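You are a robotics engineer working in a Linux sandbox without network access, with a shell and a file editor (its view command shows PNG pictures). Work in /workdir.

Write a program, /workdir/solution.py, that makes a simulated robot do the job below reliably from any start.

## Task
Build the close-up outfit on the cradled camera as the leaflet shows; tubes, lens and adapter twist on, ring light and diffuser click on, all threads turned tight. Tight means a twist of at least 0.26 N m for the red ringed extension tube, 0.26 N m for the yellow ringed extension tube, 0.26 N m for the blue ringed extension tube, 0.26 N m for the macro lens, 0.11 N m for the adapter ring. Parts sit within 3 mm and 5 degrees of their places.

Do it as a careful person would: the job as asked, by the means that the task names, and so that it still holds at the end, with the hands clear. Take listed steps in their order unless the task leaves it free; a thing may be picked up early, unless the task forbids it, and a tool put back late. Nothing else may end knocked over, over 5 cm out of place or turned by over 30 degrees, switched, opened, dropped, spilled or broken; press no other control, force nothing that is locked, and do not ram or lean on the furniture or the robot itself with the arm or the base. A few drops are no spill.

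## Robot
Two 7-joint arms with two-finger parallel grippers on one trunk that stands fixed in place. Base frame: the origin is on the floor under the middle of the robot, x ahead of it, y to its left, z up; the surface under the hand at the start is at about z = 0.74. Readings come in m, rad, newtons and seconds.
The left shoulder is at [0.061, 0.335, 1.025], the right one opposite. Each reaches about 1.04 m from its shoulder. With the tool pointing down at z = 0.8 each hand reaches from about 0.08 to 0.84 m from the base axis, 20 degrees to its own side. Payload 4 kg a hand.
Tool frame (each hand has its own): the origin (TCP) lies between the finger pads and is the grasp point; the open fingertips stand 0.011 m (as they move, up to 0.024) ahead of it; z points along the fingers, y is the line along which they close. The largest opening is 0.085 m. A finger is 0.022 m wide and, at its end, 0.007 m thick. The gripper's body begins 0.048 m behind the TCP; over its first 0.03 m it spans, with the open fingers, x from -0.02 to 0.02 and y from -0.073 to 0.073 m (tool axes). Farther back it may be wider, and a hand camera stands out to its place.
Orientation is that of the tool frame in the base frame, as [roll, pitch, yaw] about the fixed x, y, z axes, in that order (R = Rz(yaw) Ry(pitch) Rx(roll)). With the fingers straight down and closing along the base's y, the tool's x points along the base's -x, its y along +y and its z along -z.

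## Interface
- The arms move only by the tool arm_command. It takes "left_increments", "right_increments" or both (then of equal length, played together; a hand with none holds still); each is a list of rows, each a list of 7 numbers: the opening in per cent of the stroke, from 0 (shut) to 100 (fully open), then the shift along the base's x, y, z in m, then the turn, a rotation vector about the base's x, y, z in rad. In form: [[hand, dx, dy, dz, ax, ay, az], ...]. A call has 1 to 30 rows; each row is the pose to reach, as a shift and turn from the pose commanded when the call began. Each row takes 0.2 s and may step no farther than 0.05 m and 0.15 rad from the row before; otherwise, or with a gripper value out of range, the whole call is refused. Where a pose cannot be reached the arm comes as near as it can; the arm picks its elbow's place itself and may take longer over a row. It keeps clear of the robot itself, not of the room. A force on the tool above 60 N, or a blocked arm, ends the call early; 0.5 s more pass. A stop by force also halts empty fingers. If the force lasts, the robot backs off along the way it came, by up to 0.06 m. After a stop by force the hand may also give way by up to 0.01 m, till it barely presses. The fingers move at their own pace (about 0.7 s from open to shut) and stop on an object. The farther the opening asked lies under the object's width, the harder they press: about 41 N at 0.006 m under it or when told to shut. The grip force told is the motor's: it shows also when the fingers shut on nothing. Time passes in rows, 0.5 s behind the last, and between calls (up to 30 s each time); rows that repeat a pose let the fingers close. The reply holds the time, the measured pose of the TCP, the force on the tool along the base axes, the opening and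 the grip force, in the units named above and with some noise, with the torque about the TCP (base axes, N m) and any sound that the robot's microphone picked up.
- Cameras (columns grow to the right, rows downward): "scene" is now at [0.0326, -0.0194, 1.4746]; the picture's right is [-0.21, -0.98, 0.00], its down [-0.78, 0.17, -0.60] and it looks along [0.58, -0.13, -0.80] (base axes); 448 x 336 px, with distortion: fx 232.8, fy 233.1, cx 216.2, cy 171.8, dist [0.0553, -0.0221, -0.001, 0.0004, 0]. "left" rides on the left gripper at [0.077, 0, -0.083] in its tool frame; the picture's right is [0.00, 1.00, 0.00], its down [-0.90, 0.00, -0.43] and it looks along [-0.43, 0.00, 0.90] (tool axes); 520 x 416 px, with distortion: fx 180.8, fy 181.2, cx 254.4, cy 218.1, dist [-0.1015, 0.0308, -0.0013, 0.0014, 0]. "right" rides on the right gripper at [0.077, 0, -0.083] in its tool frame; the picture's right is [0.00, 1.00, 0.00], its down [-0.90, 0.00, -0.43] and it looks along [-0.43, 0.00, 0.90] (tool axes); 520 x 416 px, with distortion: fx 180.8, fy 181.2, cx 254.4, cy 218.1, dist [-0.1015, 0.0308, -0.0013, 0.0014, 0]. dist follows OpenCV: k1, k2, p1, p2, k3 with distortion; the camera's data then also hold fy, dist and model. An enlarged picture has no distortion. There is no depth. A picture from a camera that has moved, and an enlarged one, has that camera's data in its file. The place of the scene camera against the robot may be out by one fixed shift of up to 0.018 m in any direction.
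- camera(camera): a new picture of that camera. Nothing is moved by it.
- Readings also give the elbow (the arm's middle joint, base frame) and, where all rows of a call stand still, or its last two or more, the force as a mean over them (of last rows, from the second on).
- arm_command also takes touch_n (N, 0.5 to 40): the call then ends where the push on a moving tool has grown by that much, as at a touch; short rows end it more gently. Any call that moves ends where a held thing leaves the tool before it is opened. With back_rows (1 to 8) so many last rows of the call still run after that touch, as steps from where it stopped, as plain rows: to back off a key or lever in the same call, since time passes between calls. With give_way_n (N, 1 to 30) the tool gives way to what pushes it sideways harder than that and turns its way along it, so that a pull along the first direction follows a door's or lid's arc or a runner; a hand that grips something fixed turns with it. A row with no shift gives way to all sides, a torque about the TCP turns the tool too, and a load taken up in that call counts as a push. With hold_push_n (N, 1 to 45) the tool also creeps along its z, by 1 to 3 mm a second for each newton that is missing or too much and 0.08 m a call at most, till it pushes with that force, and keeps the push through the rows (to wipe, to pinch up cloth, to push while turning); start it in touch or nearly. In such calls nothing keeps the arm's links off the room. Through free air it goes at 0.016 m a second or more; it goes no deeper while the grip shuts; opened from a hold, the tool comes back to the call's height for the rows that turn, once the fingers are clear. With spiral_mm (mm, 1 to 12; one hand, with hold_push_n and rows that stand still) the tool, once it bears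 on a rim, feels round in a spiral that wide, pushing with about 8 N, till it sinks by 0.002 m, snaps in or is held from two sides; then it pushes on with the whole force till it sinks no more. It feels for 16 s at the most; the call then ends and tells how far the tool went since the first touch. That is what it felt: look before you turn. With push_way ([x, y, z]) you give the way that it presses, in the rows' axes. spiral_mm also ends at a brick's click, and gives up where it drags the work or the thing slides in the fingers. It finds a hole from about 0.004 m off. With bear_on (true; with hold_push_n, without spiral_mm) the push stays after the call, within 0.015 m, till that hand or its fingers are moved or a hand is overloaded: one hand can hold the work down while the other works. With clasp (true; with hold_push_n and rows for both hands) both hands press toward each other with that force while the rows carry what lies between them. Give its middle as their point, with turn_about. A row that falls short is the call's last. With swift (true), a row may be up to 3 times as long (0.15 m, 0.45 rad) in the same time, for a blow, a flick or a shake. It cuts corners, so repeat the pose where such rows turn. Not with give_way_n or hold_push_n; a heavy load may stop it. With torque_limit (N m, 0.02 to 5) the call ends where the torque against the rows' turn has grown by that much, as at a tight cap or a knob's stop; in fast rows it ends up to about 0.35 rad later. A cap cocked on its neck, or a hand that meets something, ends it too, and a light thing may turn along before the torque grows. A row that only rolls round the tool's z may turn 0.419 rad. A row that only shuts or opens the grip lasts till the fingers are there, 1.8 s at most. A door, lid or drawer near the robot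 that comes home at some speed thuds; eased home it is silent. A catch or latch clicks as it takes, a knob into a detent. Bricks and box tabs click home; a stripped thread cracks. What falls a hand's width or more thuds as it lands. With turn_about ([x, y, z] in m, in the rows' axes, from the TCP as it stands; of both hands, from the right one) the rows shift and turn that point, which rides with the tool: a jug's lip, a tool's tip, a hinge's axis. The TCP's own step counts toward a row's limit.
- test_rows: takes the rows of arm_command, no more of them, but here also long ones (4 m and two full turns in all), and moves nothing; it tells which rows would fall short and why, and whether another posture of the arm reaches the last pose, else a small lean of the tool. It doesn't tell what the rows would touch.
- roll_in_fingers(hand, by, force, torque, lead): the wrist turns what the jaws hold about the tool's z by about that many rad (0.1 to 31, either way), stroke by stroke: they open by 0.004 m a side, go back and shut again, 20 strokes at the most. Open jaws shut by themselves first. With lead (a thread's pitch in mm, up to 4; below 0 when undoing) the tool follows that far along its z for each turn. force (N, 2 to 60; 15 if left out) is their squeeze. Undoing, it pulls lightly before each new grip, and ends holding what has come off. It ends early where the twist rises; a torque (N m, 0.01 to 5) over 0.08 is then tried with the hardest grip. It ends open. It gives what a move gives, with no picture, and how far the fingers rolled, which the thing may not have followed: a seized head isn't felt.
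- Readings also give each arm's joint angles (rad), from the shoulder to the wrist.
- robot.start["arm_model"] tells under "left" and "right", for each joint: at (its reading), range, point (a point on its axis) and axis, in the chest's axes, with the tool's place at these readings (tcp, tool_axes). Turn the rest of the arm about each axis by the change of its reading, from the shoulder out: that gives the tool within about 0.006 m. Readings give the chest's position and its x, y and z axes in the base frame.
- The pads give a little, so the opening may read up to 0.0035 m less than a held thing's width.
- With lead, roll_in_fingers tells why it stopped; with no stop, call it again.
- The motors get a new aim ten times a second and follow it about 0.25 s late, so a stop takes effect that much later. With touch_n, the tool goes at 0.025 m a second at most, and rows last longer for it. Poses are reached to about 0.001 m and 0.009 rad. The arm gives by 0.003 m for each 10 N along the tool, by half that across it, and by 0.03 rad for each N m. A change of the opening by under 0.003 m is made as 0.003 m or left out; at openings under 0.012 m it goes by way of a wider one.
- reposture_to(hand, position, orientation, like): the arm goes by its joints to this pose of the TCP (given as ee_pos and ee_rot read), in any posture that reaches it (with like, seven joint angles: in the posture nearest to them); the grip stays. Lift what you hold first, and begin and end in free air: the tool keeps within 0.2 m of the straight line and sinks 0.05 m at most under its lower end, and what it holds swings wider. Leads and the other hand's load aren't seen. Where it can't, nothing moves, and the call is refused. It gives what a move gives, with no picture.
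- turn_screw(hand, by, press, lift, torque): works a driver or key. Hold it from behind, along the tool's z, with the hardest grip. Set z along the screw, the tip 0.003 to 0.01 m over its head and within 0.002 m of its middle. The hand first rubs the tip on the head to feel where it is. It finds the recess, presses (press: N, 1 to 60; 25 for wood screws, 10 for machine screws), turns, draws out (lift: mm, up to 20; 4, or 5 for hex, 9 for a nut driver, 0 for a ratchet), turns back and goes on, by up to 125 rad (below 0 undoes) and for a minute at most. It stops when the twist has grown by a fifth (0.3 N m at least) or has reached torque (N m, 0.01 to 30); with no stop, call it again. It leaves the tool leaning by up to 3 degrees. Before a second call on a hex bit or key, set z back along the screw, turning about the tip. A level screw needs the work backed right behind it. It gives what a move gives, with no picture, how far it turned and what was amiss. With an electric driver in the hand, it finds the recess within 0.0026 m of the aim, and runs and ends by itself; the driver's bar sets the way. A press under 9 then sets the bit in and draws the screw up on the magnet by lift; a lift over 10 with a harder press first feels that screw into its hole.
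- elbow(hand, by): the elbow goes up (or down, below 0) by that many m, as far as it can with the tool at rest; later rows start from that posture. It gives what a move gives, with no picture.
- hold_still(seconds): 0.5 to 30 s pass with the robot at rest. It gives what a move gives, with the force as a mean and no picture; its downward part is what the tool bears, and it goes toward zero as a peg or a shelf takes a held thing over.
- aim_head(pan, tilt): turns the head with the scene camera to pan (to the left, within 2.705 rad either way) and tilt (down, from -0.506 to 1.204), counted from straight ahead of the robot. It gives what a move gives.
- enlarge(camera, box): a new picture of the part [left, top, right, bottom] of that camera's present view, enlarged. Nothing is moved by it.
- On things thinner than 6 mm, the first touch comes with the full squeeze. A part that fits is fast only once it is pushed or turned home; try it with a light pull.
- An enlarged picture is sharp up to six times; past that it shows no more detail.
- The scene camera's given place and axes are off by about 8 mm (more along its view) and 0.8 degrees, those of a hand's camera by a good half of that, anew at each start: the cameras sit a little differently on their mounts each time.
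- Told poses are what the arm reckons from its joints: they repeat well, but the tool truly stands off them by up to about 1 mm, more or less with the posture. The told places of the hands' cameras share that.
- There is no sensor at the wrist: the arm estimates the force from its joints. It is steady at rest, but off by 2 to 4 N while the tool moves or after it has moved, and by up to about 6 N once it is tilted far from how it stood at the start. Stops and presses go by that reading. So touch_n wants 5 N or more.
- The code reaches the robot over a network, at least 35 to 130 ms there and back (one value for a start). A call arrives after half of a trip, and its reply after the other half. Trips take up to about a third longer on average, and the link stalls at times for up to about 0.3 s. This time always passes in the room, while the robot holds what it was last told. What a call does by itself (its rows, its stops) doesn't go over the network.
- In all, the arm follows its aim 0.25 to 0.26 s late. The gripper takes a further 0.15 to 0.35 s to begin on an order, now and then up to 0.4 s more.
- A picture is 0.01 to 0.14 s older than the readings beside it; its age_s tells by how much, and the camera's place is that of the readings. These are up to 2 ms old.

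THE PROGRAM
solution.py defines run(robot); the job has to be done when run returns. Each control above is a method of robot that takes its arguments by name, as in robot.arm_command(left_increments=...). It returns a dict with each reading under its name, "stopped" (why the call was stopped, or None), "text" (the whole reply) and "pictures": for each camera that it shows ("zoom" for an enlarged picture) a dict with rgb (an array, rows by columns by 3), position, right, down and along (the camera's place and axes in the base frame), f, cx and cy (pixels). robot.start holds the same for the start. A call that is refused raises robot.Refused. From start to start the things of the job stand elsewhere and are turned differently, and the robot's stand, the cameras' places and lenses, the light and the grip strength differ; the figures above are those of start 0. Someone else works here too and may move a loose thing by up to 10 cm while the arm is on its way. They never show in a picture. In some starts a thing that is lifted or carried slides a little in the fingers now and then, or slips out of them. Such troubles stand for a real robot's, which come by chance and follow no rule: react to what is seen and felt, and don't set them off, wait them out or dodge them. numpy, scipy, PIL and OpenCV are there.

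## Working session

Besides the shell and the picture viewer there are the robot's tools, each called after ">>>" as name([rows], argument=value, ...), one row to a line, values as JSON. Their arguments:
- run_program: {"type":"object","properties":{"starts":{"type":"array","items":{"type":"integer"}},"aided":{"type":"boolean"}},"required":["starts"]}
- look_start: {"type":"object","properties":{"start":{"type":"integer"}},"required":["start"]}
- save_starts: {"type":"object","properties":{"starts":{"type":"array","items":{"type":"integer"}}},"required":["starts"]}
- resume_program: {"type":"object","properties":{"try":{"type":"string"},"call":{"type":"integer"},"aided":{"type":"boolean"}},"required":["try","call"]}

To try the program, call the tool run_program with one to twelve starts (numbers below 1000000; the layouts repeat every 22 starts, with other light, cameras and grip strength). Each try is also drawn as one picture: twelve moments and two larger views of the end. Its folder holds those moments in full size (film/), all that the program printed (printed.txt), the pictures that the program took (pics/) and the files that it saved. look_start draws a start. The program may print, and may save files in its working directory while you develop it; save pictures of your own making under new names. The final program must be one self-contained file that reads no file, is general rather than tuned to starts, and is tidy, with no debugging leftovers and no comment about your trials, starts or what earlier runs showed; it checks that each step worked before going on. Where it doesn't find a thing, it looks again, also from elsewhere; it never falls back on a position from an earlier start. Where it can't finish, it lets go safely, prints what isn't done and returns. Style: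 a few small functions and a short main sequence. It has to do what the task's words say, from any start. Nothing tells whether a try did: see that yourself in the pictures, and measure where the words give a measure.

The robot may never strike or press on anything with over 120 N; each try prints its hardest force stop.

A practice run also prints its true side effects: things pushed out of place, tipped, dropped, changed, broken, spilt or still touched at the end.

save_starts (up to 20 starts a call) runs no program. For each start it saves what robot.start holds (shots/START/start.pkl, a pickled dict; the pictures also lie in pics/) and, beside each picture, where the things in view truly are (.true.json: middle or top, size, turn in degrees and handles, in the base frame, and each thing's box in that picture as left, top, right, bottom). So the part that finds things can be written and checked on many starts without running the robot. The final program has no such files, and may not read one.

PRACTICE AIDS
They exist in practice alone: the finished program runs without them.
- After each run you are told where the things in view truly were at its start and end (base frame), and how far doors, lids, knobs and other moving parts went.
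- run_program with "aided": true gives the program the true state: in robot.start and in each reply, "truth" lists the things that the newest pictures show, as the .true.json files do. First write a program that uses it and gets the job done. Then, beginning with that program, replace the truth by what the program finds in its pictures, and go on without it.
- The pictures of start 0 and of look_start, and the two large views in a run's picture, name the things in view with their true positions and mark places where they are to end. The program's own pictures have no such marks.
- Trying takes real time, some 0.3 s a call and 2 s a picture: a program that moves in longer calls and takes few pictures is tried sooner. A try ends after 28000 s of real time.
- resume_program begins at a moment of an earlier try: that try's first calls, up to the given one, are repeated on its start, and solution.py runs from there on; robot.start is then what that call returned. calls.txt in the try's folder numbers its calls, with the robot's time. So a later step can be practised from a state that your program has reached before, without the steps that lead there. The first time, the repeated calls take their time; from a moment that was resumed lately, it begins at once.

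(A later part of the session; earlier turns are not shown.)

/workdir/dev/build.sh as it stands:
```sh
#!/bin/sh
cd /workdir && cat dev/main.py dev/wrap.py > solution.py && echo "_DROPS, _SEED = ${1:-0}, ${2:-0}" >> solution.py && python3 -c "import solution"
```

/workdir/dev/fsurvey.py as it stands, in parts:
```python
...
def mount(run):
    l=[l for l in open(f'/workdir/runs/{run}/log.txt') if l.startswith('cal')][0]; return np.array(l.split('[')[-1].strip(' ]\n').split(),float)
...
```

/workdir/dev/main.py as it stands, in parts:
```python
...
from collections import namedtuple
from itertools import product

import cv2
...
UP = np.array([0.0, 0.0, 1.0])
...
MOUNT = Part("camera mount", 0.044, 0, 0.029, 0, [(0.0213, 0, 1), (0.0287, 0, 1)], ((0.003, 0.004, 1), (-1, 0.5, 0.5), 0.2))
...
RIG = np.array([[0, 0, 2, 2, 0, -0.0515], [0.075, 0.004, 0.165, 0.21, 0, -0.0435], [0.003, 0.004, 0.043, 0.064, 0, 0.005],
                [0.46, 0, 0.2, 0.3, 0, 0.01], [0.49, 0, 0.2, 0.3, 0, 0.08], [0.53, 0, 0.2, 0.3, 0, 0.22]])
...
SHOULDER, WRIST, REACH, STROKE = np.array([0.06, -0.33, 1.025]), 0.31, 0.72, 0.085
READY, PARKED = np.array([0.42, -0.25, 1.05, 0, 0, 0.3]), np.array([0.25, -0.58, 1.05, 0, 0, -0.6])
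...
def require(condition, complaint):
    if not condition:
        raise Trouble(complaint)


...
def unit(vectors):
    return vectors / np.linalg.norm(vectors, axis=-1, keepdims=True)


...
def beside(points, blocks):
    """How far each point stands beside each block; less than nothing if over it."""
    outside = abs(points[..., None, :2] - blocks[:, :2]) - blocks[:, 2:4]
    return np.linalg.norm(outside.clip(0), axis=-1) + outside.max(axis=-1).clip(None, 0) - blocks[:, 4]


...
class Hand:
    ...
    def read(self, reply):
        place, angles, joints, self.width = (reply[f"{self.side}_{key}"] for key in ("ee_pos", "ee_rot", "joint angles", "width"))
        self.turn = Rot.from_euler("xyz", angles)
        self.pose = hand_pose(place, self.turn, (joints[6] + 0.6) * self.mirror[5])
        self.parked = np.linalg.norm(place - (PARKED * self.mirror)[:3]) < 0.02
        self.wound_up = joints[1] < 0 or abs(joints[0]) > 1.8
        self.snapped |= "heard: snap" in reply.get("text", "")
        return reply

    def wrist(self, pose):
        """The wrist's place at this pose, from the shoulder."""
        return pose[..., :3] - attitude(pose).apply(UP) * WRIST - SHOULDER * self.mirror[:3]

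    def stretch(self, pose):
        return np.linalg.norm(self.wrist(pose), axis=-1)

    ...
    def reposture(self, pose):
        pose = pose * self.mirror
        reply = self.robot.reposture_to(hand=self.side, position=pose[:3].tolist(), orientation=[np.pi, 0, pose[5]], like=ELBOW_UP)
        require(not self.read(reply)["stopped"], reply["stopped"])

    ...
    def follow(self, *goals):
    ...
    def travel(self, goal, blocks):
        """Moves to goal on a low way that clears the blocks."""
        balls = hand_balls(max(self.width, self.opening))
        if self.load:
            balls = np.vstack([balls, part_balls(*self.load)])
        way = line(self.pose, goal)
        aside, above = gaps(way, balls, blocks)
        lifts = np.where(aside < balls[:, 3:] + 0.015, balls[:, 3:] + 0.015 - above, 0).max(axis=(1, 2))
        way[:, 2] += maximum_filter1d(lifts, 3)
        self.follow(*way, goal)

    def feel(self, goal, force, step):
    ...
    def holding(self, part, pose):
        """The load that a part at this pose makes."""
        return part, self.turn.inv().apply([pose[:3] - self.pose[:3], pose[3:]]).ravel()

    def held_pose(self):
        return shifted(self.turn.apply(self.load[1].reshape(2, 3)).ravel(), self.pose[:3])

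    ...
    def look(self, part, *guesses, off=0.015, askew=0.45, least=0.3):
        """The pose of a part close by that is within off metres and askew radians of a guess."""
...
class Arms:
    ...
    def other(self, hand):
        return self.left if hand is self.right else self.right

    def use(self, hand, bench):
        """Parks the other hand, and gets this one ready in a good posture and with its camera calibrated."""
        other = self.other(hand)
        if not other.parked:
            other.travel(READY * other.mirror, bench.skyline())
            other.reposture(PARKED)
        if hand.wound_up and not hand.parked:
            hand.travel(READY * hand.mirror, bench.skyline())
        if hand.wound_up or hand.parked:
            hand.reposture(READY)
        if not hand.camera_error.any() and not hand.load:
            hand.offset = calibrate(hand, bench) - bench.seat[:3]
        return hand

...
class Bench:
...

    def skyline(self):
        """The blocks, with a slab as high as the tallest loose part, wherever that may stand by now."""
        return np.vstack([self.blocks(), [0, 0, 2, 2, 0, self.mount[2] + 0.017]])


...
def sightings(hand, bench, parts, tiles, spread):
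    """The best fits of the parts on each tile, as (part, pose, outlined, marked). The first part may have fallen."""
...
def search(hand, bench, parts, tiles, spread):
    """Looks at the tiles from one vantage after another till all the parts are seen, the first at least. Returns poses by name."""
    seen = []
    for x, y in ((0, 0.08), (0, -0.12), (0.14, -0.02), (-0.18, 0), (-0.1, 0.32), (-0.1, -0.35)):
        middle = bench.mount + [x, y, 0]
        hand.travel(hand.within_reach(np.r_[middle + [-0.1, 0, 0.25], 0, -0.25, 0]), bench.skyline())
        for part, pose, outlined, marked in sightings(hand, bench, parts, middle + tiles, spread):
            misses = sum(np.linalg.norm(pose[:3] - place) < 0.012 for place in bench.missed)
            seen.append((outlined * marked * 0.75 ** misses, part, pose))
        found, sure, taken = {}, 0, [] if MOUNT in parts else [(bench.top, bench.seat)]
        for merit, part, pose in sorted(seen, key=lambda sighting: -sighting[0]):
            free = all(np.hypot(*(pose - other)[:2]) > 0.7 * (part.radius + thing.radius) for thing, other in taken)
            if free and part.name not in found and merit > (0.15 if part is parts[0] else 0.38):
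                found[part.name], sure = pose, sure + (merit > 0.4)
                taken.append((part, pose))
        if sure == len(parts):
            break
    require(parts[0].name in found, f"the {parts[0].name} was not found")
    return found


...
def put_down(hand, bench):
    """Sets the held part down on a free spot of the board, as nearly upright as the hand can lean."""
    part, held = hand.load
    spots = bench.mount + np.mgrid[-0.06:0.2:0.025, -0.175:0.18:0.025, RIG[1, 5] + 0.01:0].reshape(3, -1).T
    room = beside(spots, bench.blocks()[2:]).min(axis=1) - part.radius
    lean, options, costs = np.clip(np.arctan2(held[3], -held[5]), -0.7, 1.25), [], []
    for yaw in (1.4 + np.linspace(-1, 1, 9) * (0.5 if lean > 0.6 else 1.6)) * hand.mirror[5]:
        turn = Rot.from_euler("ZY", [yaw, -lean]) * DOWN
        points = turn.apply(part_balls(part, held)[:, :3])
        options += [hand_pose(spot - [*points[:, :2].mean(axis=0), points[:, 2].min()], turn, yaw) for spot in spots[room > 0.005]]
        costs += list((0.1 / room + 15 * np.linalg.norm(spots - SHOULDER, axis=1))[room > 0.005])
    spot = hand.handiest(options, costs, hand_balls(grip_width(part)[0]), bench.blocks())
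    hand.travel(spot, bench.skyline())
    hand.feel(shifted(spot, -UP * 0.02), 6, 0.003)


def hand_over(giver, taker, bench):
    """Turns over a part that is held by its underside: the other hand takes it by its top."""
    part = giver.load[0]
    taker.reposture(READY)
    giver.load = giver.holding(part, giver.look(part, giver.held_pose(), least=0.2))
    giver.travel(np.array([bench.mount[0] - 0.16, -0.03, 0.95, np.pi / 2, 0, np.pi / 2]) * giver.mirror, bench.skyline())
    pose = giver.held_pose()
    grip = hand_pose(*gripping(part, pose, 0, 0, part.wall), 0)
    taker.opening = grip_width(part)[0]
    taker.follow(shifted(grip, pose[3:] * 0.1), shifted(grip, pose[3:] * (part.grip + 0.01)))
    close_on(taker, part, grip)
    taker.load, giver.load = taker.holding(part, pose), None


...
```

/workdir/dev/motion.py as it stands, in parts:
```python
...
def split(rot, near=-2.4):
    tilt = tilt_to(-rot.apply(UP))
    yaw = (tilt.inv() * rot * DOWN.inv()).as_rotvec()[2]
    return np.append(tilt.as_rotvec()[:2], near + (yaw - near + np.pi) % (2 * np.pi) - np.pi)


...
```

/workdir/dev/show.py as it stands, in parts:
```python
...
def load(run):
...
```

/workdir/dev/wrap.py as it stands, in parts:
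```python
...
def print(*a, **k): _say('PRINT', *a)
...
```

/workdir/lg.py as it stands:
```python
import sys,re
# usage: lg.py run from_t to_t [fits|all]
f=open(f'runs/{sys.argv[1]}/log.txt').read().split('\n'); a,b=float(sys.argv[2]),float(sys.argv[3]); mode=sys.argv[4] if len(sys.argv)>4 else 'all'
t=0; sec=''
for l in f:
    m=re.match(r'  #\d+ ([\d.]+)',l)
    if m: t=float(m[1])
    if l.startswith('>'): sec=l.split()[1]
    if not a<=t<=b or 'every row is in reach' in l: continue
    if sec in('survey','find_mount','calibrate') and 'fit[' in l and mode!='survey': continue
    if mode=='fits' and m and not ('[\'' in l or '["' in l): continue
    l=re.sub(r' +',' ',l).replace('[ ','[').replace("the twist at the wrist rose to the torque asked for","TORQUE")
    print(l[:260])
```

```bash
cd /workdir; python3 lg.py 025_start8 768 797 | cut -c1-300; echo; python3 lg.py 025_start8 807 838 | cut -c1-300
```

```text
 #366 768.9 R arm_2 [0.5597 0.0048 1.0426 0.112 -0.1645 0.5902] F=[0.0, -2.9, 0.0] w=0.0179 q=[0.5 0.6 -0.1 1.1 0.1 1.3 -0. ] 
> inspect t=768.9 diffuser
 #367 771.2 R arm_4 [0.5902 -0.0182 1.0082 -0.0049 -0.0027 0.497 ] F=[-0.3, -2.2, 0.5] w=0.0851 q=[0.5 0.8 -0.1 0.8 0.1 1.6 -0.1] 
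 fit[115] diffuser [0.5915 -0.0088 0.95 ] ax=[-0.22 0.03 0.98] 13deg d=[0.8 9.2 -10.1] q=0.24 m=0.94 err=[-79.7 -64.1 173.7] tilt=14
TROUBLE inspect the diffuser is not seen where it should be t=771.2 #368
PRINT the diffuser is not seen where it should be; trying again
> survey t=771.2
 #369 773.5 R arm_7 [0.4902 0.0615 1.0419 0.0041 -0.251 0.0025] F=[-1.6, -2.4, -0.6] w=0.0851 q=[0.9 0.5 0.1 1.2 0.1 1.3 -0.8] 
SURVEY diffuser true [0.0827 0.0734 -0.0232] 14 err [-1. 1. 3.] 14
> take t=773.5 diffuser
 #376 781.6 R arm_10 [0.6405 0.085 0.8753 0.1524 0.0291 0.7625] F=[-0.6, -0.9, 0.5] w=0.0851 q=[0.5 1.1 -0.2 0.5 0. 1.4 0.2] 
 fit[121] diffuser [0.6752 0.0572 0.7771] ax=[0.24 0.04 0.97] 14deg d=[1.3 0.8 -2.5] q=0.74 m=1.00 err=[0.2 1.8 0.8] tilt=14
 fit[121] diffuser [0.6709 0.0556 0.7584] ax=[-0.23 -0.05 -0.97] 166deg d=[1. 0. -4.7] q=0.29 m=1.00 err=[-0.2 1.1 -1.3] tilt=14
 #379 784.2 R arm_3 [0.6573 0.0734 0.8706 0.1669 0.025 0.7708] F=[-2.0, -1.7, -0.9] w=0.0405 q=[0.5 1.2 -0.2 0.5 0. 1.5 0.2] 
 #380 785.2 R arm_2 [0.6529 0.0789 0.8208 0.1651 0.0287 0.7625] F=[-4.1, -3.2, -1.3] w=0.0405 q=[0.5 1.2 -0.2 0.6 0. 1.3 0.2] 
 fit[122] diffuser [0.6755 0.0574 0.7765] ax=[0.23 0.04 0.97] 14deg d=[0.3 0.2 -0.6] q=0.58 m=0.88 err=[0.5 2. 0.2] tilt=14
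 #382 786.9 R arm_4 {'touch_n': 10} [0.6514 0.0804 0.801 0.1651 0.0287 0.7625] F=[-0.4, -3.2, 0.3] w=0.0405 q=[0.5 1.2 -0.2 0.6 0. 1.3 0.2] 
 #383 788.3 R arm_1 [0.6514 0.0805 0.8012 0.1658 0.028 0.7626] F=[-0.5, -3.2, 0.2] w=0.02 q=[0.5 1.2 -0.2 0.6 0. 1.3 0.2] 
 #384 790.3 R arm_6 {'touch_n': 20} [0.6543 0.0772 0.831 0.1644 0.0292 0.7614] F=[-0.9, -2.2, -0.9] w=0.02 q=[0.5 1.2 -0.2 0.5 0. 1.4 0.2] 
> put_on t=790.3 diffuser
 #386 792.0 R arm_9 [0.652 0.0766 0.9502 0.1643 0.0266 0.7625] F=[-2.0, -2.2, 0.6] w=0.02 q=[0.5 1.2 -0.1 0. -0. 1.8 0.2] ['right hand out of reach, approached as far as the arm can: row 3 (row 3: joint 4 at its end (1 is at the shoulder); short by 0.011 m and
TROUBLE put_on the arm fell short t=792.0 #386
PRINT the arm fell short
> empty_hands t=792.0
 #387 792.8 R arm_1 [0.6522 0.0764 0.9499 0.1643 0.0266 0.7625] F=[-2.0, -2.2, 0.6] w=0.02 q=[0.5 1.2 -0.1 0. -0. 1.8 0.2] 
> put_down t=792.8
 #389 794.1 R arm_14 [0.6515 0.0761 0.9589 0.1655 0.0181 0.7627] F=[-0.9, -2.2, -0.2] w=0.02 q=[0.5 1.2 -0.1 0. -0. 1.8 0.2] ['right hand out of reach, approached as far as the arm can: row 1 (row 1: joint 4 at its end (1 is at the shoulder); short by 0.022 m 
TROUBLE put_down the arm fell short t=794.1 #389
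PRINT the arm fell short; trying again
> empty_hands t=794.1
 #390 794.9 R arm_1 [0.6516 0.0761 0.9593 0.1655 0.0181 0.7627] F=[-1.0, -2.3, -0.1] w=0.02 q=[0.5 1.2 -0.1 0. -0. 1.8 0.2] 
> put_down t=794.9
 #392 796.2 R arm_14 [0.6497 0.0757 0.9678 0.1669 0.0166 0.7628] F=[-1.2, -2.2, -0.1] w=0.02 q=[0.5 1.2 -0.1 0. -0. 1.8 0.2] ['right hand out of reach, approached as far as the arm can: row 1 (row 1: joint 4 at its end (1 is at the shoulder); short by 0.019 m 
TROUBLE put_down the arm fell short t=796.2 #392
PRINT the arm fell short; trying again
> empty_hands t=796.2
 #393 797.0 R arm_1 [0.6497 0.0757 0.9678 0.1683 0.0152 0.763 ] F=[-1.1, -2.2, -0.2] w=0.02 q=[0.5 1.2 -0.1 0. -0. 1.8 0.2] 
> put_down t=797.0

 #408 807.5 R arm_1 [0.6432 0.0708 1.0111 0.1853 -0.0074 0.7626] F=[-2.2, -1.6, -1.4] w=0.02 q=[0.5 1.2 -0.1 0. -0. 1.9 0.2] 
> put_down t=807.5
 #410 812.1 R arm_13 [0.5057 -0.1656 0.7934 0.171 -0.2441 0.5995] F=[-1.1, -2.4, -1.8] w=0.02 q=[0.2 0.6 -0.2 2. 0.1 0.2 0.2] 
 #411 813.6 R arm_7 {'touch_n': 6} [0.5058 -0.1664 0.7861 0.1727 -0.2429 0.5998] F=[-1.9, -0.2, 0.4] w=0.02 q=[0.2 0.6 -0.2 2. 0.1 0.2 0.2] ["stopped in row 4 (right hand): the force on the tool changed by as much as was asked; the commanded pose now lies on t
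 #412 814.9 R arm_1 [0.5059 -0.1663 0.7861 0.171 -0.2441 0.5995] F=[-1.8, -0.4, 0.5] w=0.0375 q=[0.2 0.6 -0.2 2. 0.1 0.2 0.2] 
 #413 816.0 R arm_2 [0.4941 -0.1745 0.8344 0.171 -0.2441 0.5995] F=[-1.6, -1.9, -1.9] w=0.0375 q=[0.1 0.5 -0.2 2.1 0.1 0.3 0.2] 
> inspect t=816.0 diffuser
 #414 818.5 R arm_9 [0.5904 -0.0176 1.0072 -0.0055 0.0027 0.499 ] F=[-1.6, -1.3, -0.9] w=0.0849 q=[0.5 0.8 -0.1 0.8 0.1 1.6 -0.1] 
 fit[123] diffuser [0.5988 -0.022 0.95 ] ax=[-0.1 -0.18 0.98] 12deg d=[8.1 -3.9 -10.1] q=0.27 m=0.90 err=[71.6 175.6 185.7] tilt=9
TROUBLE inspect the diffuser is not seen where it should be t=818.5 #415
PRINT the diffuser is not seen where it should be; trying again
> survey t=818.5
 #416 820.8 R arm_7 [0.4905 0.0612 1.0427 0.0047 -0.257 0.0045] F=[-1.3, -2.4, -1.4] w=0.0849 q=[0.9 0.5 0. 1.2 0.2 1.3 -0.9] 
SURVEY diffuser true [-0.0623 -0.1776 -0.0352] 9 err [2. 4. 4.] 9
> take t=820.8 diffuser
 #423 829.4 R arm_9 [0.5264 -0.148 0.8596 0.1054 -0.1158 -0.0059] F=[-1.9, -0.8, -0.4] w=0.0849 q=[0.3 0.6 -0.1 1.8 -0. 0.7 -0.3] 
 fit[129] diffuser [0.5278 -0.1955 0.7651] ax=[-0.12 -0.11 0.99] 9deg d=[-0.8 -2.7 -2.9] q=0.74 m=1.00 err=[0.8 1.5 0.8] tilt=9
 fit[129] diffuser [0.5336 -0.1915 0.7592] ax=[0.12 0.11 -0.99] 171deg d=[3. -0.6 8. ] q=0.29 m=1.00 err=[4.6 3.6 11.6] tilt=9
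 #426 832.5 R arm_3 [0.5247 -0.1678 0.8568 0.1065 -0.1149 0.0031] F=[-0.7, -0.1, -0.6] w=0.04 q=[0.2 0.6 -0.1 1.8 -0. 0.7 -0.3] 
 #427 833.5 R arm_2 [0.5264 -0.1635 0.806 0.1135 -0.1258 0.0042] F=[-1.7, -1.8, 0.7] w=0.04 q=[0.2 0.7 -0.1 1.8 -0. 0.5 -0.3] 
 fit[130] diffuser [0.5274 -0.1958 0.764 ] ax=[-0.12 -0.11 0.99] 9deg d=[-0.4 -0.4 -1.1] q=0.53 m=0.88 err=[0.4 1.1 -0.4] tilt=9
 #429 835.3 R arm_4 {'touch_n': 10} [0.5249 -0.1612 0.7865 0.1124 -0.1268 -0.0048] F=[-2.0, -1.5, -0.9] w=0.04 q=[0.2 0.7 -0.1 1.8 -0. 0.5 -0.3] 
 #430 836.7 R arm_1 [0.5249 -0.1614 0.7864 0.1124 -0.1268 -0.0048] F=[-1.9, -1.4, -0.9] w=0.0205 q=[0.2 0.7 -0.1 1.8 -0. 0.5 -0.3] 
 #431 837.9 R arm_6 {'touch_n': 20} [0.5249 -0.1638 0.8074 0.1121 -0.128 -0.0068] F=[-1.6, -1.2, -1.2] w=0.0 q=[0.2 0.6 -0.1 1.8 -0. 0.5 -0.3] ['stopped in row 5 (right hand): the held thing left the tool; the commanded pose is now the measured one']
EVENT stopped in row 5 (right hand): the held thing left the tool; the commanded pose is now the measured one
TROUBLE take the diffuser does not come up t=837.9 #431
PRINT the diffuser does not come up
> empty_hands t=837.9
```

```bash
cd /workdir; python3 lg.py 025_start0 292 360 survey | grep -E "macro|^ #" | awk '{ if ($0 ~ /^ #/) print substr($0,1,60); else { split($0,a,"q="); split(a[2],b," "); split(b[2],c,"="); if (b[1]*c[2]>0.15) print substr($0,1,170) } }'; echo; python3 lg.py 025_start3 268 283 | cut -c1-200;  python3 lg.py 025_start3 490 520 | cut -c1-200
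```

```text
 #143 292.3 R arm_1 [0.5404 -0.1187 0.9278 0.0027 -0.003 0.5
 #144 293.3 R arm_2 [0.54 -0.1186 0.9779 0.0027 -0.003 0.59 
 #145 295.7 R arm_3 [0.5401 -0.118 0.9707 -0.0049 -0.0027 0.
 #147 298.1 R arm_7 [0.4393 -0.0384 1.0408 0.0006 -0.249 0.0
 fit[40] macro lens [0.549 -0.1343 0.8101] ax=[-0.44 -0.06 0.9 ] 26deg d=[89.6 124. 5.2] q=0.39 m=1.00 err=[265.1 -23.5 15.2] tilt=90
 fit[40] macro lens [0.5669 -0.1267 0.7536] ax=[0.31 0.15 -0.94] 160deg d=[107.6 131.7 4.8] q=0.27 m=0.62 err=[260.5 -22.1 13.8] tilt=90
 fit[40] macro lens [0.5362 -0.1212 0.7649] ax=[0. -1. 0.04] 88deg d=[76.9 137.1 -8. ] q=0.23 m=1.00 err=[239.1 17.7 -4.4] tilt=90
 fit[41] macro lens [0.5373 -0.0711 0.8129] ax=[-0.21 0.06 0.97] 13deg d=[78. -192.7 8. ] q=0.25 m=1.00 err=[246.6 36. 15.6] tilt=90
 fit[41] macro lens [0.3365 -0.07 0.7508] ax=[0.18 0.45 -0.87] 151deg d=[-122.8 -191.6 1.9] q=0.18 m=0.99 err=[34. 25.5 9. ] tilt=90
 fit[41] macro lens [0.5347 -0.0438 0.7649] ax=[-0.03 1. 0.09] 85deg d=[75.4 -165.4 -8. ] q=0.22 m=0.99 err=[238.6 35.4 -5.8] tilt=90
 fit[42] macro lens [0.6341 -0.297 0.8127] ax=[-0.03 0.06 1. ] 4deg d=[-85.2 -38.6 7.8] q=0.37 m=0.55 err=[338. -189.9 14.8] tilt=90
 fit[42] macro lens [0.6505 -0.297 0.7565] ax=[0.24 -0.16 -0.96] 164deg d=[-68.8 -38.6 7.6] q=0.21 m=0.76 err=[346.4 -183.3 17.3] tilt=90
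 #153 312.2 R arm_7 [0.4712 -0.2288 1.041 0.0016 -0.25 0.000
 fit[46] macro lens [0.5388 -0.103 0.8101] ax=[-0.34 -0.02 0.94] 20deg d=[79.5 -24.7 5.2] q=0.43 m=1.00 err=[252.1 6.4 13.9] tilt=90
 fit[46] macro lens [0.56 -0.0903 0.7559] ax=[0.37 0.21 -0.91] 155deg d=[100.7 -12. 7.1] q=0.33 m=0.62 err=[252.1 12.3 15.1] tilt=90
 fit[46] macro lens [0.3193 -0.1343 0.767 ] ax=[0.6 -0.78 -0.15] 99deg d=[-140. -55.9 -5.9] q=0.36 m=0.99 err=[4.3 -1.8 3.6] tilt=90
 fit[48] macro lens [0.8071 -0.2069 0.7979] ax=[0.19 -0.13 0.97] 14deg d=[87.8 -128.5 -7. ] q=0.27 m=0.65 err=[504.3 -93.9 0.7] tilt=90
 #159 327.8 R arm_6 [0.5803 -0.1378 1.0403 0.0001 -0.248 0.0
 fit[50] macro lens [0.6677 -0.3075 0.8102] ax=[-0.17 0.44 0.88] 28deg d=[68.4 50.9 5.3] q=0.41 m=0.37 err=[375.7 -211.8 15.8] tilt=90
 fit[51] macro lens [0.5128 -0.1132 0.7969] ax=[0.06 -0.05 1. ] 4deg d=[-86.5 -134.8 -8. ] q=0.42 m=1.00 err=[214.1 -2.7 -1. ] tilt=90
 fit[51] macro lens [0.5253 -0.1064 0.7409] ax=[0.15 0.11 -0.98] 169deg d=[-74. -128. -8.] q=0.30 m=0.99 err=[223.8 -0.7 2.3] tilt=90
 fit[52] macro lens [0.8189 -0.2017 0.7979] ax=[-0.12 -0.13 0.99] 10deg d=[-40.4 156.7 -7. ] q=0.33 m=0.54 err=[525.4 -88.9 0.3] tilt=90
 fit[54] macro lens [0.4985 -0.1252 0.759 ] ax=[-0.39 -0.21 -0.9 ] 154deg d=[-93.1 -10.8 3.3] q=0.28 m=0.65 err=[213.1 -9.8 17.9] tilt=90
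 #165 344.0 R arm_9 [0.311 -0.0278 1.0418 0.0001 -0.251 0.00
 fit[55] macro lens [0.1647 -0.2444 0.8107] ax=[-0.2 0.07 0.98] 12deg d=[-114.6 93.9 5.8] q=0.18 m=1.00 err=[-126.3 -137.5 13.3] tilt=90
 fit[56] macro lens [0.3039 -0.0946 0.8129] ax=[0.16 -0.01 0.99] 9deg d=[24.6 -136.2 8. ] q=0.31 m=0.89 err=[2. 14.7 15.3] tilt=90
 fit[56] macro lens [0.3198 -0.0932 0.7518] ax=[0.45 0.38 -0.81] 144deg d=[40.5 -134.9 3. ] q=0.22 m=0.81 err=[9.2 4.4 8.1] tilt=90
 fit[56] macro lens [0.3182 -0.1327 0.771 ] ax=[0.67 -0.73 0.11] 84deg d=[38.9 -174.4 -1.8] q=0.33 m=0.91 err=[1.2 -1.7 -0.3] tilt=90
 fit[57] macro lens [0.5751 -0.1384 0.8027] ax=[0.13 0.12 0.98] 10deg d=[35.8 200. -2.2] q=0.41 m=1.00 err=[274.1 -33. 5.2] tilt=90
 fit[57] macro lens [0.5709 -0.1384 0.7437] ax=[0.12 -0.15 -0.98] 169deg d=[31.6 200. -5.2] q=0.27 m=0.79 err=[270.3 -24.9 5.1] tilt=90
 fit[57] macro lens [0.6321 -0.1654 0.7678] ax=[0.88 -0.45 -0.13] 97deg d=[92.8 173. -5.1] q=0.20 m=1.00 err=[308.7 -42.8 3.7] tilt=90
 fit[58] macro lens [0.5724 -0.1373 0.8083] ax=[0.12 0.18 0.98] 13deg d=[33.1 -178.9 3.4] q=0.51 m=1.00 err=[271.8 -33.8 11. ] tilt=90
 fit[58] macro lens [0.5745 -0.1337 0.7429] ax=[0.19 -0.04 -0.98] 169deg d=[35.1 -175.4 -6. ] q=0.28 m=0.85 err=[271.9 -23.4 4.3] tilt=90
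 fit[58] macro lens [0.5503 -0.1247 0.7724] ax=[-0.9 0.43 0.11] 83deg d=[11. -166.4 -0.5] q=0.24 m=1.00 err=[280.2 -28.5 1. ] tilt=90
 fit[59] macro lens [0.5508 -0.1215 0.7708] ax=[-0.75 0.61 -0.24] 104deg d=[-40.8 -7.1 15.1] q=0.30 m=0.69 err=[276.4 -30.9 10. ] tilt=90
 #172 359.5 R arm_10 [0.5554 -0.1776 0.8722 0.1105 0.4543 -0

 #116 268.2 R arm_1 [0.5509 -0.431 0.791 0.0024 -0.0008 0.586 ] F=[1.2, -0.4, 1.2] w=0.0564 q=[-0.4 0.8 -0.3 1.6 0.3 0.8 0.5] 
 #117 270.1 R arm_6 {'touch_n': 20} [0.5505 -0.431 0.8209 0.0016 -0.0013 0.586 ] F=[1.1, -0.6, -1.7] w=0.0564 q=[-0.4 0.7 -0.3 1.6 0.3 0.8 0.5] 
> put_on t=270.1 macro lens
 #119 273.0 R arm_10 [0.5407 -0.1682 0.9296 0.0052 -0.0049 0.594 ] F=[-0.8, 1.0, 1.6] w=0.0688 q=[0.1 0.6 -0.4 1.5 0.2 1.1 0.1] 
TROUBLE put_on test drop t=273.0 #119
PRINT test drop
> empty_hands t=273.0
 #120 274.7 R arm_1 [0.5386 -0.1563 0.9503 0.0258 -0.0139 0.5952] F=[-11.0, 12.2, 36.2] w=0.0072 q=[0.1 0.6 -0.4 1.4 0.2 1.2 0.1] 
> put_down t=274.7
 #122 276.6 R arm_9 [0.5378 -0.1873 0.9327 0.0037 -0.0084 0.588 ] F=[-0.2, 0.3, 0.8] w=0.0 q=[0. 0.6 -0.4 1.5 0.2 1.1 0.1] ['stopped in row 2 (right hand): the held thing left the tool; the commanded 
EVENT stopped in row 2 (right hand): the held thing left the tool; the commanded pose is now the measured one
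TROUBLE put_down stopped in row 2 (right hand): the held thing left the tool; the commanded pose is now the measured one t=276.6 #122
PRINT stopped in row 2 (right hand): the held thing left the tool; the commanded pose is now the measured one; trying again
> empty_hands t=276.6
 #123 277.5 R arm_1 [0.5377 -0.1865 0.9331 0.0037 -0.0084 0.59 ] F=[-0.3, 0.2, 0.6] w=0.0 q=[0. 0.6 -0.4 1.5 0.2 1.1 0.1] 
 #124 278.7 R arm_1 [0.5381 -0.1877 0.9347 0.0026 -0.0103 0.588 ] F=[-0.5, -1.2, 3.0] w=0.0185 q=[0. 0.6 -0.4 1.5 0.2 1.1 0.1] 
 #125 279.7 R arm_2 [0.5372 -0.187 0.9835 0.0042 -0.0092 0.588 ] F=[1.0, 0.5, 0.6] w=0.0179 q=[0. 0.5 -0.4 1.4 0.2 1.2 0.1] 
> inspect t=279.7 macro lens
 #126 281.8 R arm_3 [0.5409 -0.1689 0.9719 -0.0004 0.002 0.503 ] F=[0.8, 0.4, 0.8] w=0.0852 q=[0.1 0.6 -0.4 1.4 0.2 1.2 0. ] 
 fit[31] macro lens [0.5504 -0.1567 0.914 ] ax=[0.37 0.37 0.85] 32deg d=[9.5 12.8 -10.3] q=0.18 m=0.84 err=[1.2 -8.9 1.5] tilt=67
TROUBLE inspect the macro lens is not seen where it should be t=281.8 #127
PRINT the macro lens is not seen where it should be; trying again
> survey t=281.8
 #204 491.1 R arm_10 [0.4201 -0.2489 1.0505 -0.0059 0.0002 0.304 ] F=[-0.5, 0.3, -0.2] w=0.0852 q=[2.3 -0.4 1.8 1.7 0.4 1.4 -0.3] 
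 #205 497.9 R repo0 [0.42 -0.2501 1.05 -0.0009 -0.0024 0.304 ] F=[-0.5, 0.1, 0.9] w=0.0852 q=[0. 0.2 -0.3 1.7 0. 1.3 0. ] 
> take t=497.9 macro lens
 #207 503.4 R arm_23 [0.6324 -0.1435 0.8512 0.2014 0.3841 2.9032] F=[-0.6, 0.8, 0.2] w=0.0852 q=[0. 1.3 -0.8 0.5 0.4 1.8 2.5] 
 fit[93] macro lens [0.5713 -0.1865 0.7615] ax=[-0.99 0.04 0.11] 84deg d=[-11.3 -8.9 6. ] q=0.11 m=0.25 err=[58.1 -15.8 -131.8] tilt=21
 fit[93] macro lens [0.6335 -0.1828 0.7763] ax=[0.97 -0.06 0.23] 77deg d=[-4.8 11. 5.1] q=0.09 m=0.52 err=[61.3 -9.2 -120.6] tilt=21
TROUBLE take the macro lens is not seen where it should be t=503.4 #208
PRINT the macro lens is not seen where it should be
> empty_hands t=503.4
 #209 505.2 R arm_1 [0.6325 -0.1436 0.8513 0.1996 0.3856 2.9036] F=[-0.5, 1.1, 0.4] w=0.0852 q=[0. 1.3 -0.8 0.5 0.4 1.8 2.5] 
 #210 506.4 R arm_2 [0.6512 -0.1536 0.8964 0.2014 0.3841 2.9032] F=[-0.6, -0.1, 0.0] w=0.0852 q=[0.1 1.3 -0.7 0.2 0.4 2. 2.6] 
> inspect t=506.4 macro lens
 #211 511.2 R arm_21 [0.5408 -0.1693 0.9731 -0.0004 -0.0002 0.499 ] F=[0.4, -0.5, 0.9] w=0.0852 q=[0.1 0.5 -0.3 1.4 0.2 1.2 0. ] 
 fit[94] macro lens [0.5347 -0.1674 0.9198] ax=[-0.33 0.16 0.93] 22deg d=[-6.1 2.2 -4.5] q=0.53 m=1.00 err=[1.7 -0.1 1.9] tilt=21
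PRINT the macro lens does not sit right; trying again
> take t=511.2 macro lens
 #214 513.5 R arm_5 [0.5537 -0.1944 0.994 -0.1576 -0.3396 0.5938] F=[0.9, 0.0, 0.5] w=0.0852 q=[0.3 0.4 -0.2 1.7 0.5 0.9 -0.1] 
 fit[95] macro lens [0.5343 -0.1683 0.9193] ax=[-0.32 0.17 0.93] 21deg d=[-0.5 -0.9 -0.5] q=0.66 m=0.94 err=[0.7 -1.4 1.3] tilt=21
 fit[95] macro lens [0.5577 -0.1848 0.8593] ax=[0.39 -0.24 -0.89] 153deg d=[2.9 -8. -4.7] q=0.31 m=1.00 err=[3. -5.7 -4. ] tilt=21
 #217 516.3 R arm_4 [0.5257 -0.1511 0.9769 -0.1749 -0.3249 0.5856] F=[0.9, -0.5, 2.3] w=0.0764 q=[0.4 0.4 -0.2 1.7 0.5 1. -0.3] 
 #218 517.3 R arm_1 [0.5295 -0.159 0.9496 -0.1748 -0.3214 0.5925] F=[0.5, -0.1, 0.8] w=0.0764 q=[0.4 0.4 -0.2 1.7 0.5 0.9 -0.3] 
 fit[96] macro lens [0.5342 -0.1671 0.9188] ax=[-0.32 0.17 0.93] 21deg d=[-0.1 1.3 -0.4] q=0.70 m=0.95 err=[0.7 -0.1 0.8] tilt=21
```

```bash
cd /workdir; python3 - <<'E'
s=open('dev/main.py').read()
def rep(a,b):
    global s
    assert s.count(a)==1,(s.count(a),a); s=s.replace(a,b)
def between(a,b,new):
    global s
    i=s.index(a); j=s.index(b,i); s=s[:i]+new+s[j:]
rep("from itertools import product\n","from contextlib import suppress\nfrom itertools import product\n")
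rep("self.wound_up = joints[1] < 0 or abs(joints[0]) > 1.8","self.wound_up = min(joints[1], joints[5]) < 0 or max(np.abs(joints[0:5:2])) > 1.8")
rep('''        """Moves to goal on a low way that clears the blocks."""''','''        """Moves to goal on a low way that clears the blocks, leaning the hand back where the arm is too short."""''')
rep('''        self.follow(*way, goal)
''','''        way[:, 3:5] += np.cross(unit(self.wrist(way)), UP)[:, :2] * 1.3 * (self.stretch(way) - REACH).clip(0)[:, None] / WRIST
        self.follow(*way, goal)

    def retire(self, pose, blocks):
        """Draws back from the work, and takes this pose in a good posture."""
        if not self.parked:
            with suppress(Trouble):
                self.travel(READY * self.mirror, blocks)
            require(self.pose[2] > READY[2] - 0.05, "the arm cannot draw back")
        self.reposture(pose)
''')
between("        other = self.other(hand)\n        if not other.parked","        if not hand.camera_error.any()",'''        if not self.other(hand).parked:
            self.other(hand).retire(PARKED, bench.skyline())
        if hand.parked or hand.wound_up:
            hand.retire(READY, bench.skyline())
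''')
rep('''    def skyline(self):''','''    def hides(self, point, eye):
        """Whether the camera, the outfit or the leaflet stands between the point and the eye."""
        ray, blocks = np.linspace(point, eye, 80), self.blocks()[2:len(RIG) + 1]
        return ((beside(ray, blocks) < 0) & (ray[:, 2:] < blocks[:, 5])).any()

    def skyline(self):''')
rep('''        for part, pose, outlined, marked in sightings(hand, bench, parts, middle + tiles, spread):
            misses = sum(np.linalg.norm(pose[:3] - place) < 0.012 for place in bench.missed)
            seen.append((outlined * marked * 0.75 ** misses, part, pose))
        found, sure, taken = {}, 0, [] if MOUNT in parts else [(bench.top, bench.seat)]
''','''        for part, pose, outlined, marked in sightings(hand, bench, parts, middle + tiles, spread):
            misses = sum(np.linalg.norm(pose[:3] - place) < 0.012 for place in bench.missed)
            if part is MOUNT or not bench.hides(pose[:3] - pose[3:] * part.height / 2, hand.pose[:3] + hand.turn.apply(hand.eye)):
                seen.append((outlined * marked * 0.75 ** misses, part, pose))
        found, sure, taken = {}, 0, []
''')
rep('''    taker.reposture(READY)
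    giver.load = giver.holding(part, giver.look(part, giver.held_pose(), least=0.2))
    giver.travel(np.array([bench.mount[0] - 0.16, -0.03, 0.95, np.pi / 2, 0, np.pi / 2]) * giver.mirror, bench.skyline())
''','''    giver.load = giver.holding(part, giver.look(part, giver.held_pose(), least=0.2))
    giver.travel(np.array([bench.mount[0] - 0.16, -0.03, 0.95, np.pi / 2, 0, np.pi / 2]) * giver.mirror, bench.skyline())
    taker.reposture(READY)
''')
rep('''    room = beside(spots, bench.blocks()[2:]).min(axis=1) - part.radius
''','''    spots = spots[beside(spots, bench.blocks())[:, 1] < -part.radius]
    room = beside(spots, bench.blocks()[2:]).min(axis=1) - part.radius
''')
open('dev/main.py','w').write(s)
E
python3 lg.py 025_start7 105 112 | cut -c1-260; python3 lg.py 025_start7 112 256 fits | cut -c1-200 | tail -22; python3 lg.py 025_start8 555 563 | cut -c1-260
```

```text
 #50 105.0 R arm_7 {'touch_n': 20} [0.506 0.1167 0.8144 0.0036 -0.007 0.002 ] F=[1.2, 0.6, -0.2] w=0.0568 q=[0.6 1. -0.3 1. 0.3 1.1 -1. ] 
> put_on t=105.0 red tube
 #52 107.0 R arm_7 [0.5409 -0.0691 0.8425 -0.0016 -0.009 0.002 ] F=[-1.0, 2.3, 2.5] w=0.0692 q=[0.3 0.8 -0.4 1.4 0.3 1. -0.7] 
TROUBLE put_on test drop t=107.0 #52
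PRINT test drop
> empty_hands t=107.0
 #53 108.8 R arm_1 [0.5398 -0.067 0.8424 -0.0016 -0.007 0.003 ] F=[3.1, 4.7, 2.7] w=0.0331 q=[0.3 0.8 -0.4 1.4 0.3 1. -0.7] 
> put_down t=108.8
 #55 109.9 R arm_7 [0.5217 -0.1153 0.8701 0.0032 -0.0072 -0.061 ] F=[1.1, 1.2, 0.5] w=0.0 q=[0.2 0.7 -0.4 1.5 0.3 1. -0.7] ['stopped in row 3 (right hand): the held thing left the tool; the commanded pose is now the measured one']
EVENT stopped in row 3 (right hand): the held thing left the tool; the commanded pose is now the measured one
TROUBLE put_down stopped in row 3 (right hand): the held thing left the tool; the commanded pose is now the measured one t=109.9 #55
PRINT stopped in row 3 (right hand): the held thing left the tool; the commanded pose is now the measured one; trying again
> empty_hands t=109.9
 #56 110.7 R arm_1 [0.5215 -0.1154 0.8702 0.0011 -0.0071 -0.063 ] F=[0.5, -0.4, 0.9] w=0.0 q=[0.2 0.7 -0.4 1.5 0.3 1. -0.7] 
 #57 111.8 R arm_1 [0.5215 -0.1154 0.8702 0.0011 -0.0071 -0.063 ] F=[0.5, -0.4, 1.0] w=0.0179 q=[0.2 0.7 -0.4 1.5 0.3 1. -0.7] 
> inspect t=112.7 red tube
 fit[27] red tube [0.55 -0.0577 0.8238] ax=[-0.22 -0.01 0.98] 13deg d=[10.4 11. -9.1] q=0.28 m=0.00 err=[77.5 188.4 28.8] tilt=90
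TROUBLE inspect the red tube is not seen where it should be t=115.5 #60
PRINT the red tube is not seen where it should be; trying again
> survey t=115.5
SURVEY red tube true [-0.0626 -0.1773 -0.0148] 90 err [-2. -1. -1.] 94
> take t=221.3 red tube
 fit[58] red tube [0.4949 -0.2378 0.7736] ax=[0.9 0.43 0.02] 89deg d=[1.1 0.7 1.5] q=0.42 m=1.00 err=[-0.6 -0.7 -1.7] tilt=90
 fit[58] red tube [0.4584 -0.2552 0.7712] ax=[-0.89 -0.44 0.06] 87deg d=[1.7 0.6 -4.2] q=0.26 m=0.67 err=[-0.3 -0.1 -5. ] tilt=90
 fit[59] red tube [0.4953 -0.237 0.7737] ax=[0.9 0.44 0.02] 89deg d=[0.4 0.8 0.1] q=0.43 m=1.00 err=[-0.2 0.1 -1.6] tilt=90
PRINT the red tube had fallen over
> empty_hands t=253.1
> put_down t=253.8
 #275 555.6 R arm_6 [0.667 -0.0377 0.8566 0.1008 0.1281 0.1614] F=[-0.5, -3.0, 1.0] w=0.0759 q=[0.4 1.2 -0. 0.5 -0.1 1.5 -0.2] 
 #276 556.6 R arm_1 [0.6668 -0.0313 0.8118 0.1099 0.1277 0.162 ] F=[-3.1, -1.4, -0.2] w=0.0759 q=[0.4 1.2 -0. 0.6 -0.1 1.4 -0.2] 
 fit[91] adapter ring [0.6662 -0.028 0.7767] ax=[0.6 0. 0.8] 37deg d=[-0.1 -0.2 -1. ] q=0.58 m=1.00 err=[0.2 0. -0.3] tilt=34
 #278 558.5 R arm_5 {'touch_n': 10} [0.6662 -0.0294 0.7882 0.1 0.1271 0.1705] F=[-1.2, -2.2, 0.1] w=0.0759 q=[0.4 1.2 -0. 0.6 -0.1 1.4 -0.2] 
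 #279 560.4 R arm_1 [0.6662 -0.0296 0.7884 0.1 0.1271 0.1705] F=[-0.9, -2.5, -0.2] w=0.0559 q=[0.4 1.2 -0. 0.6 -0.1 1.4 -0.2] 
 #280 562.4 R arm_6 {'touch_n': 20} [0.6673 -0.0331 0.8179 0.1 0.1271 0.1705] F=[-2.7, -1.2, -1.4] w=0.0449 q=[0.4 1.2 -0. 0.6 -0.1 1.5 -0.2] ['stopped in row 6 (right hand): the held thing left the tool; the commanded pose is now the measured one']
EVENT stopped in row 6 (right hand): the held thing left the tool; the commanded pose is now the measured one
TROUBLE take the adapter ring does not come up t=562.4 #280
PRINT the adapter ring does not come up
> empty_hands t=562.4
```

```bash
cd /workdir; python3 - <<'E'
import json,glob,numpy as np
for d in sorted(glob.glob('shots/*'),key=lambda s:int(s.split('/')[1])):
    f=glob.glob(d+'/pics/*scene*.true.json') or glob.glob(d+'/*scene*.true.json')
    T=json.load(open(f[0])); T=T if isinstance(T,list) else T.get('things',T)
    T={t['name']:t for t in T}
    m=np.array(T['cradled camera body']['centre'])-[.007,.004,-.0175]
    l=T.get('close-up leaflet')
    if l: print(d,(np.array(l['centre'])-m).round(3),l['size'],l.get('tilt'),l.get('yaw',l.get('turn')))
print(l)
E
```

```text
None
```

View /workdir/runs/025_start0/film.png

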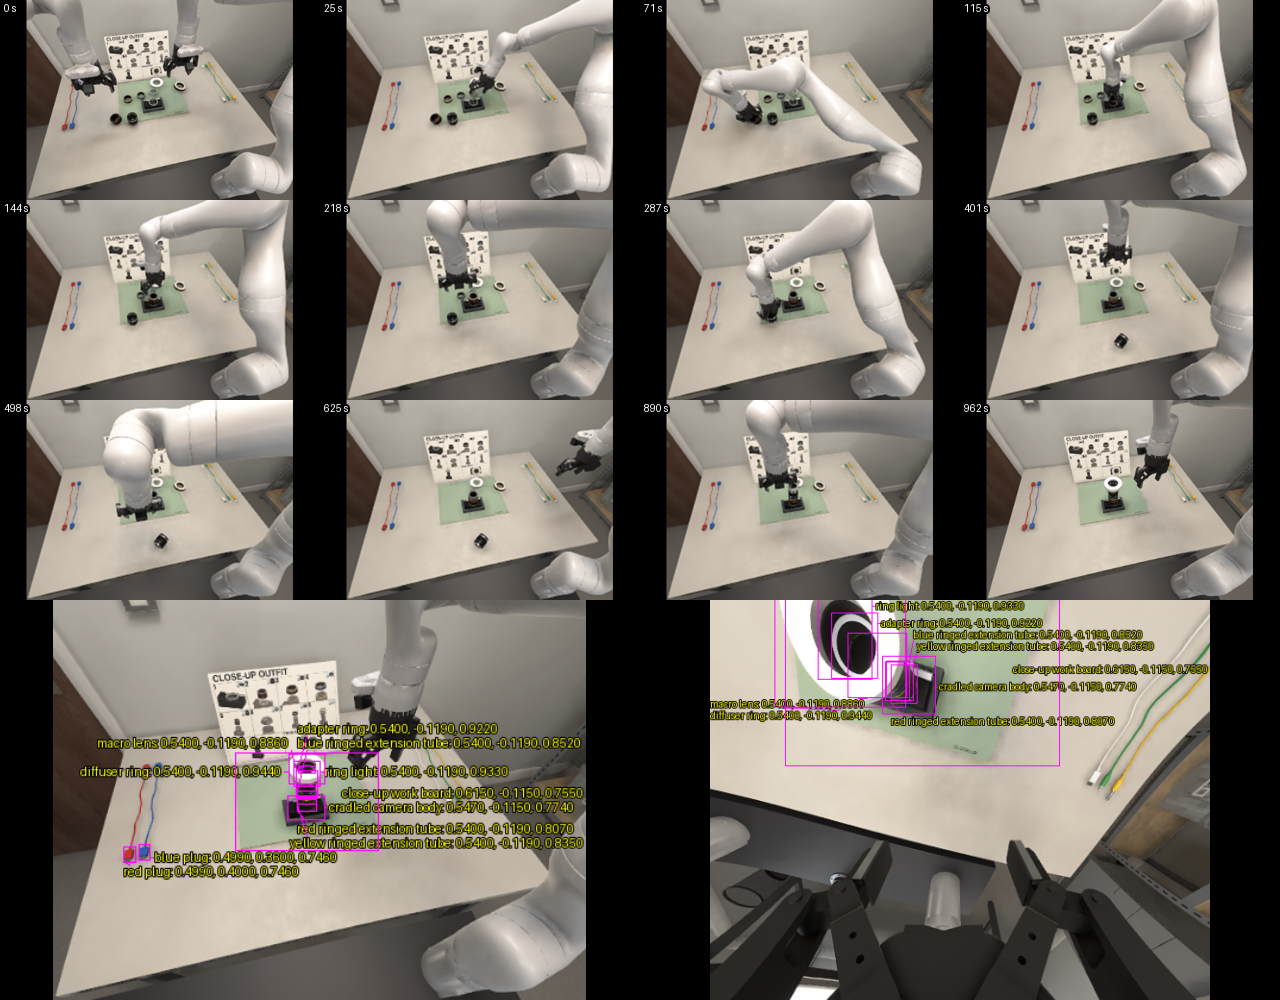

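```bash
cd /workdir; cp dev/main.py dev/old/main_v3c.py; sh dev/build.sh 0.5 1
```

```text
(no output)
```

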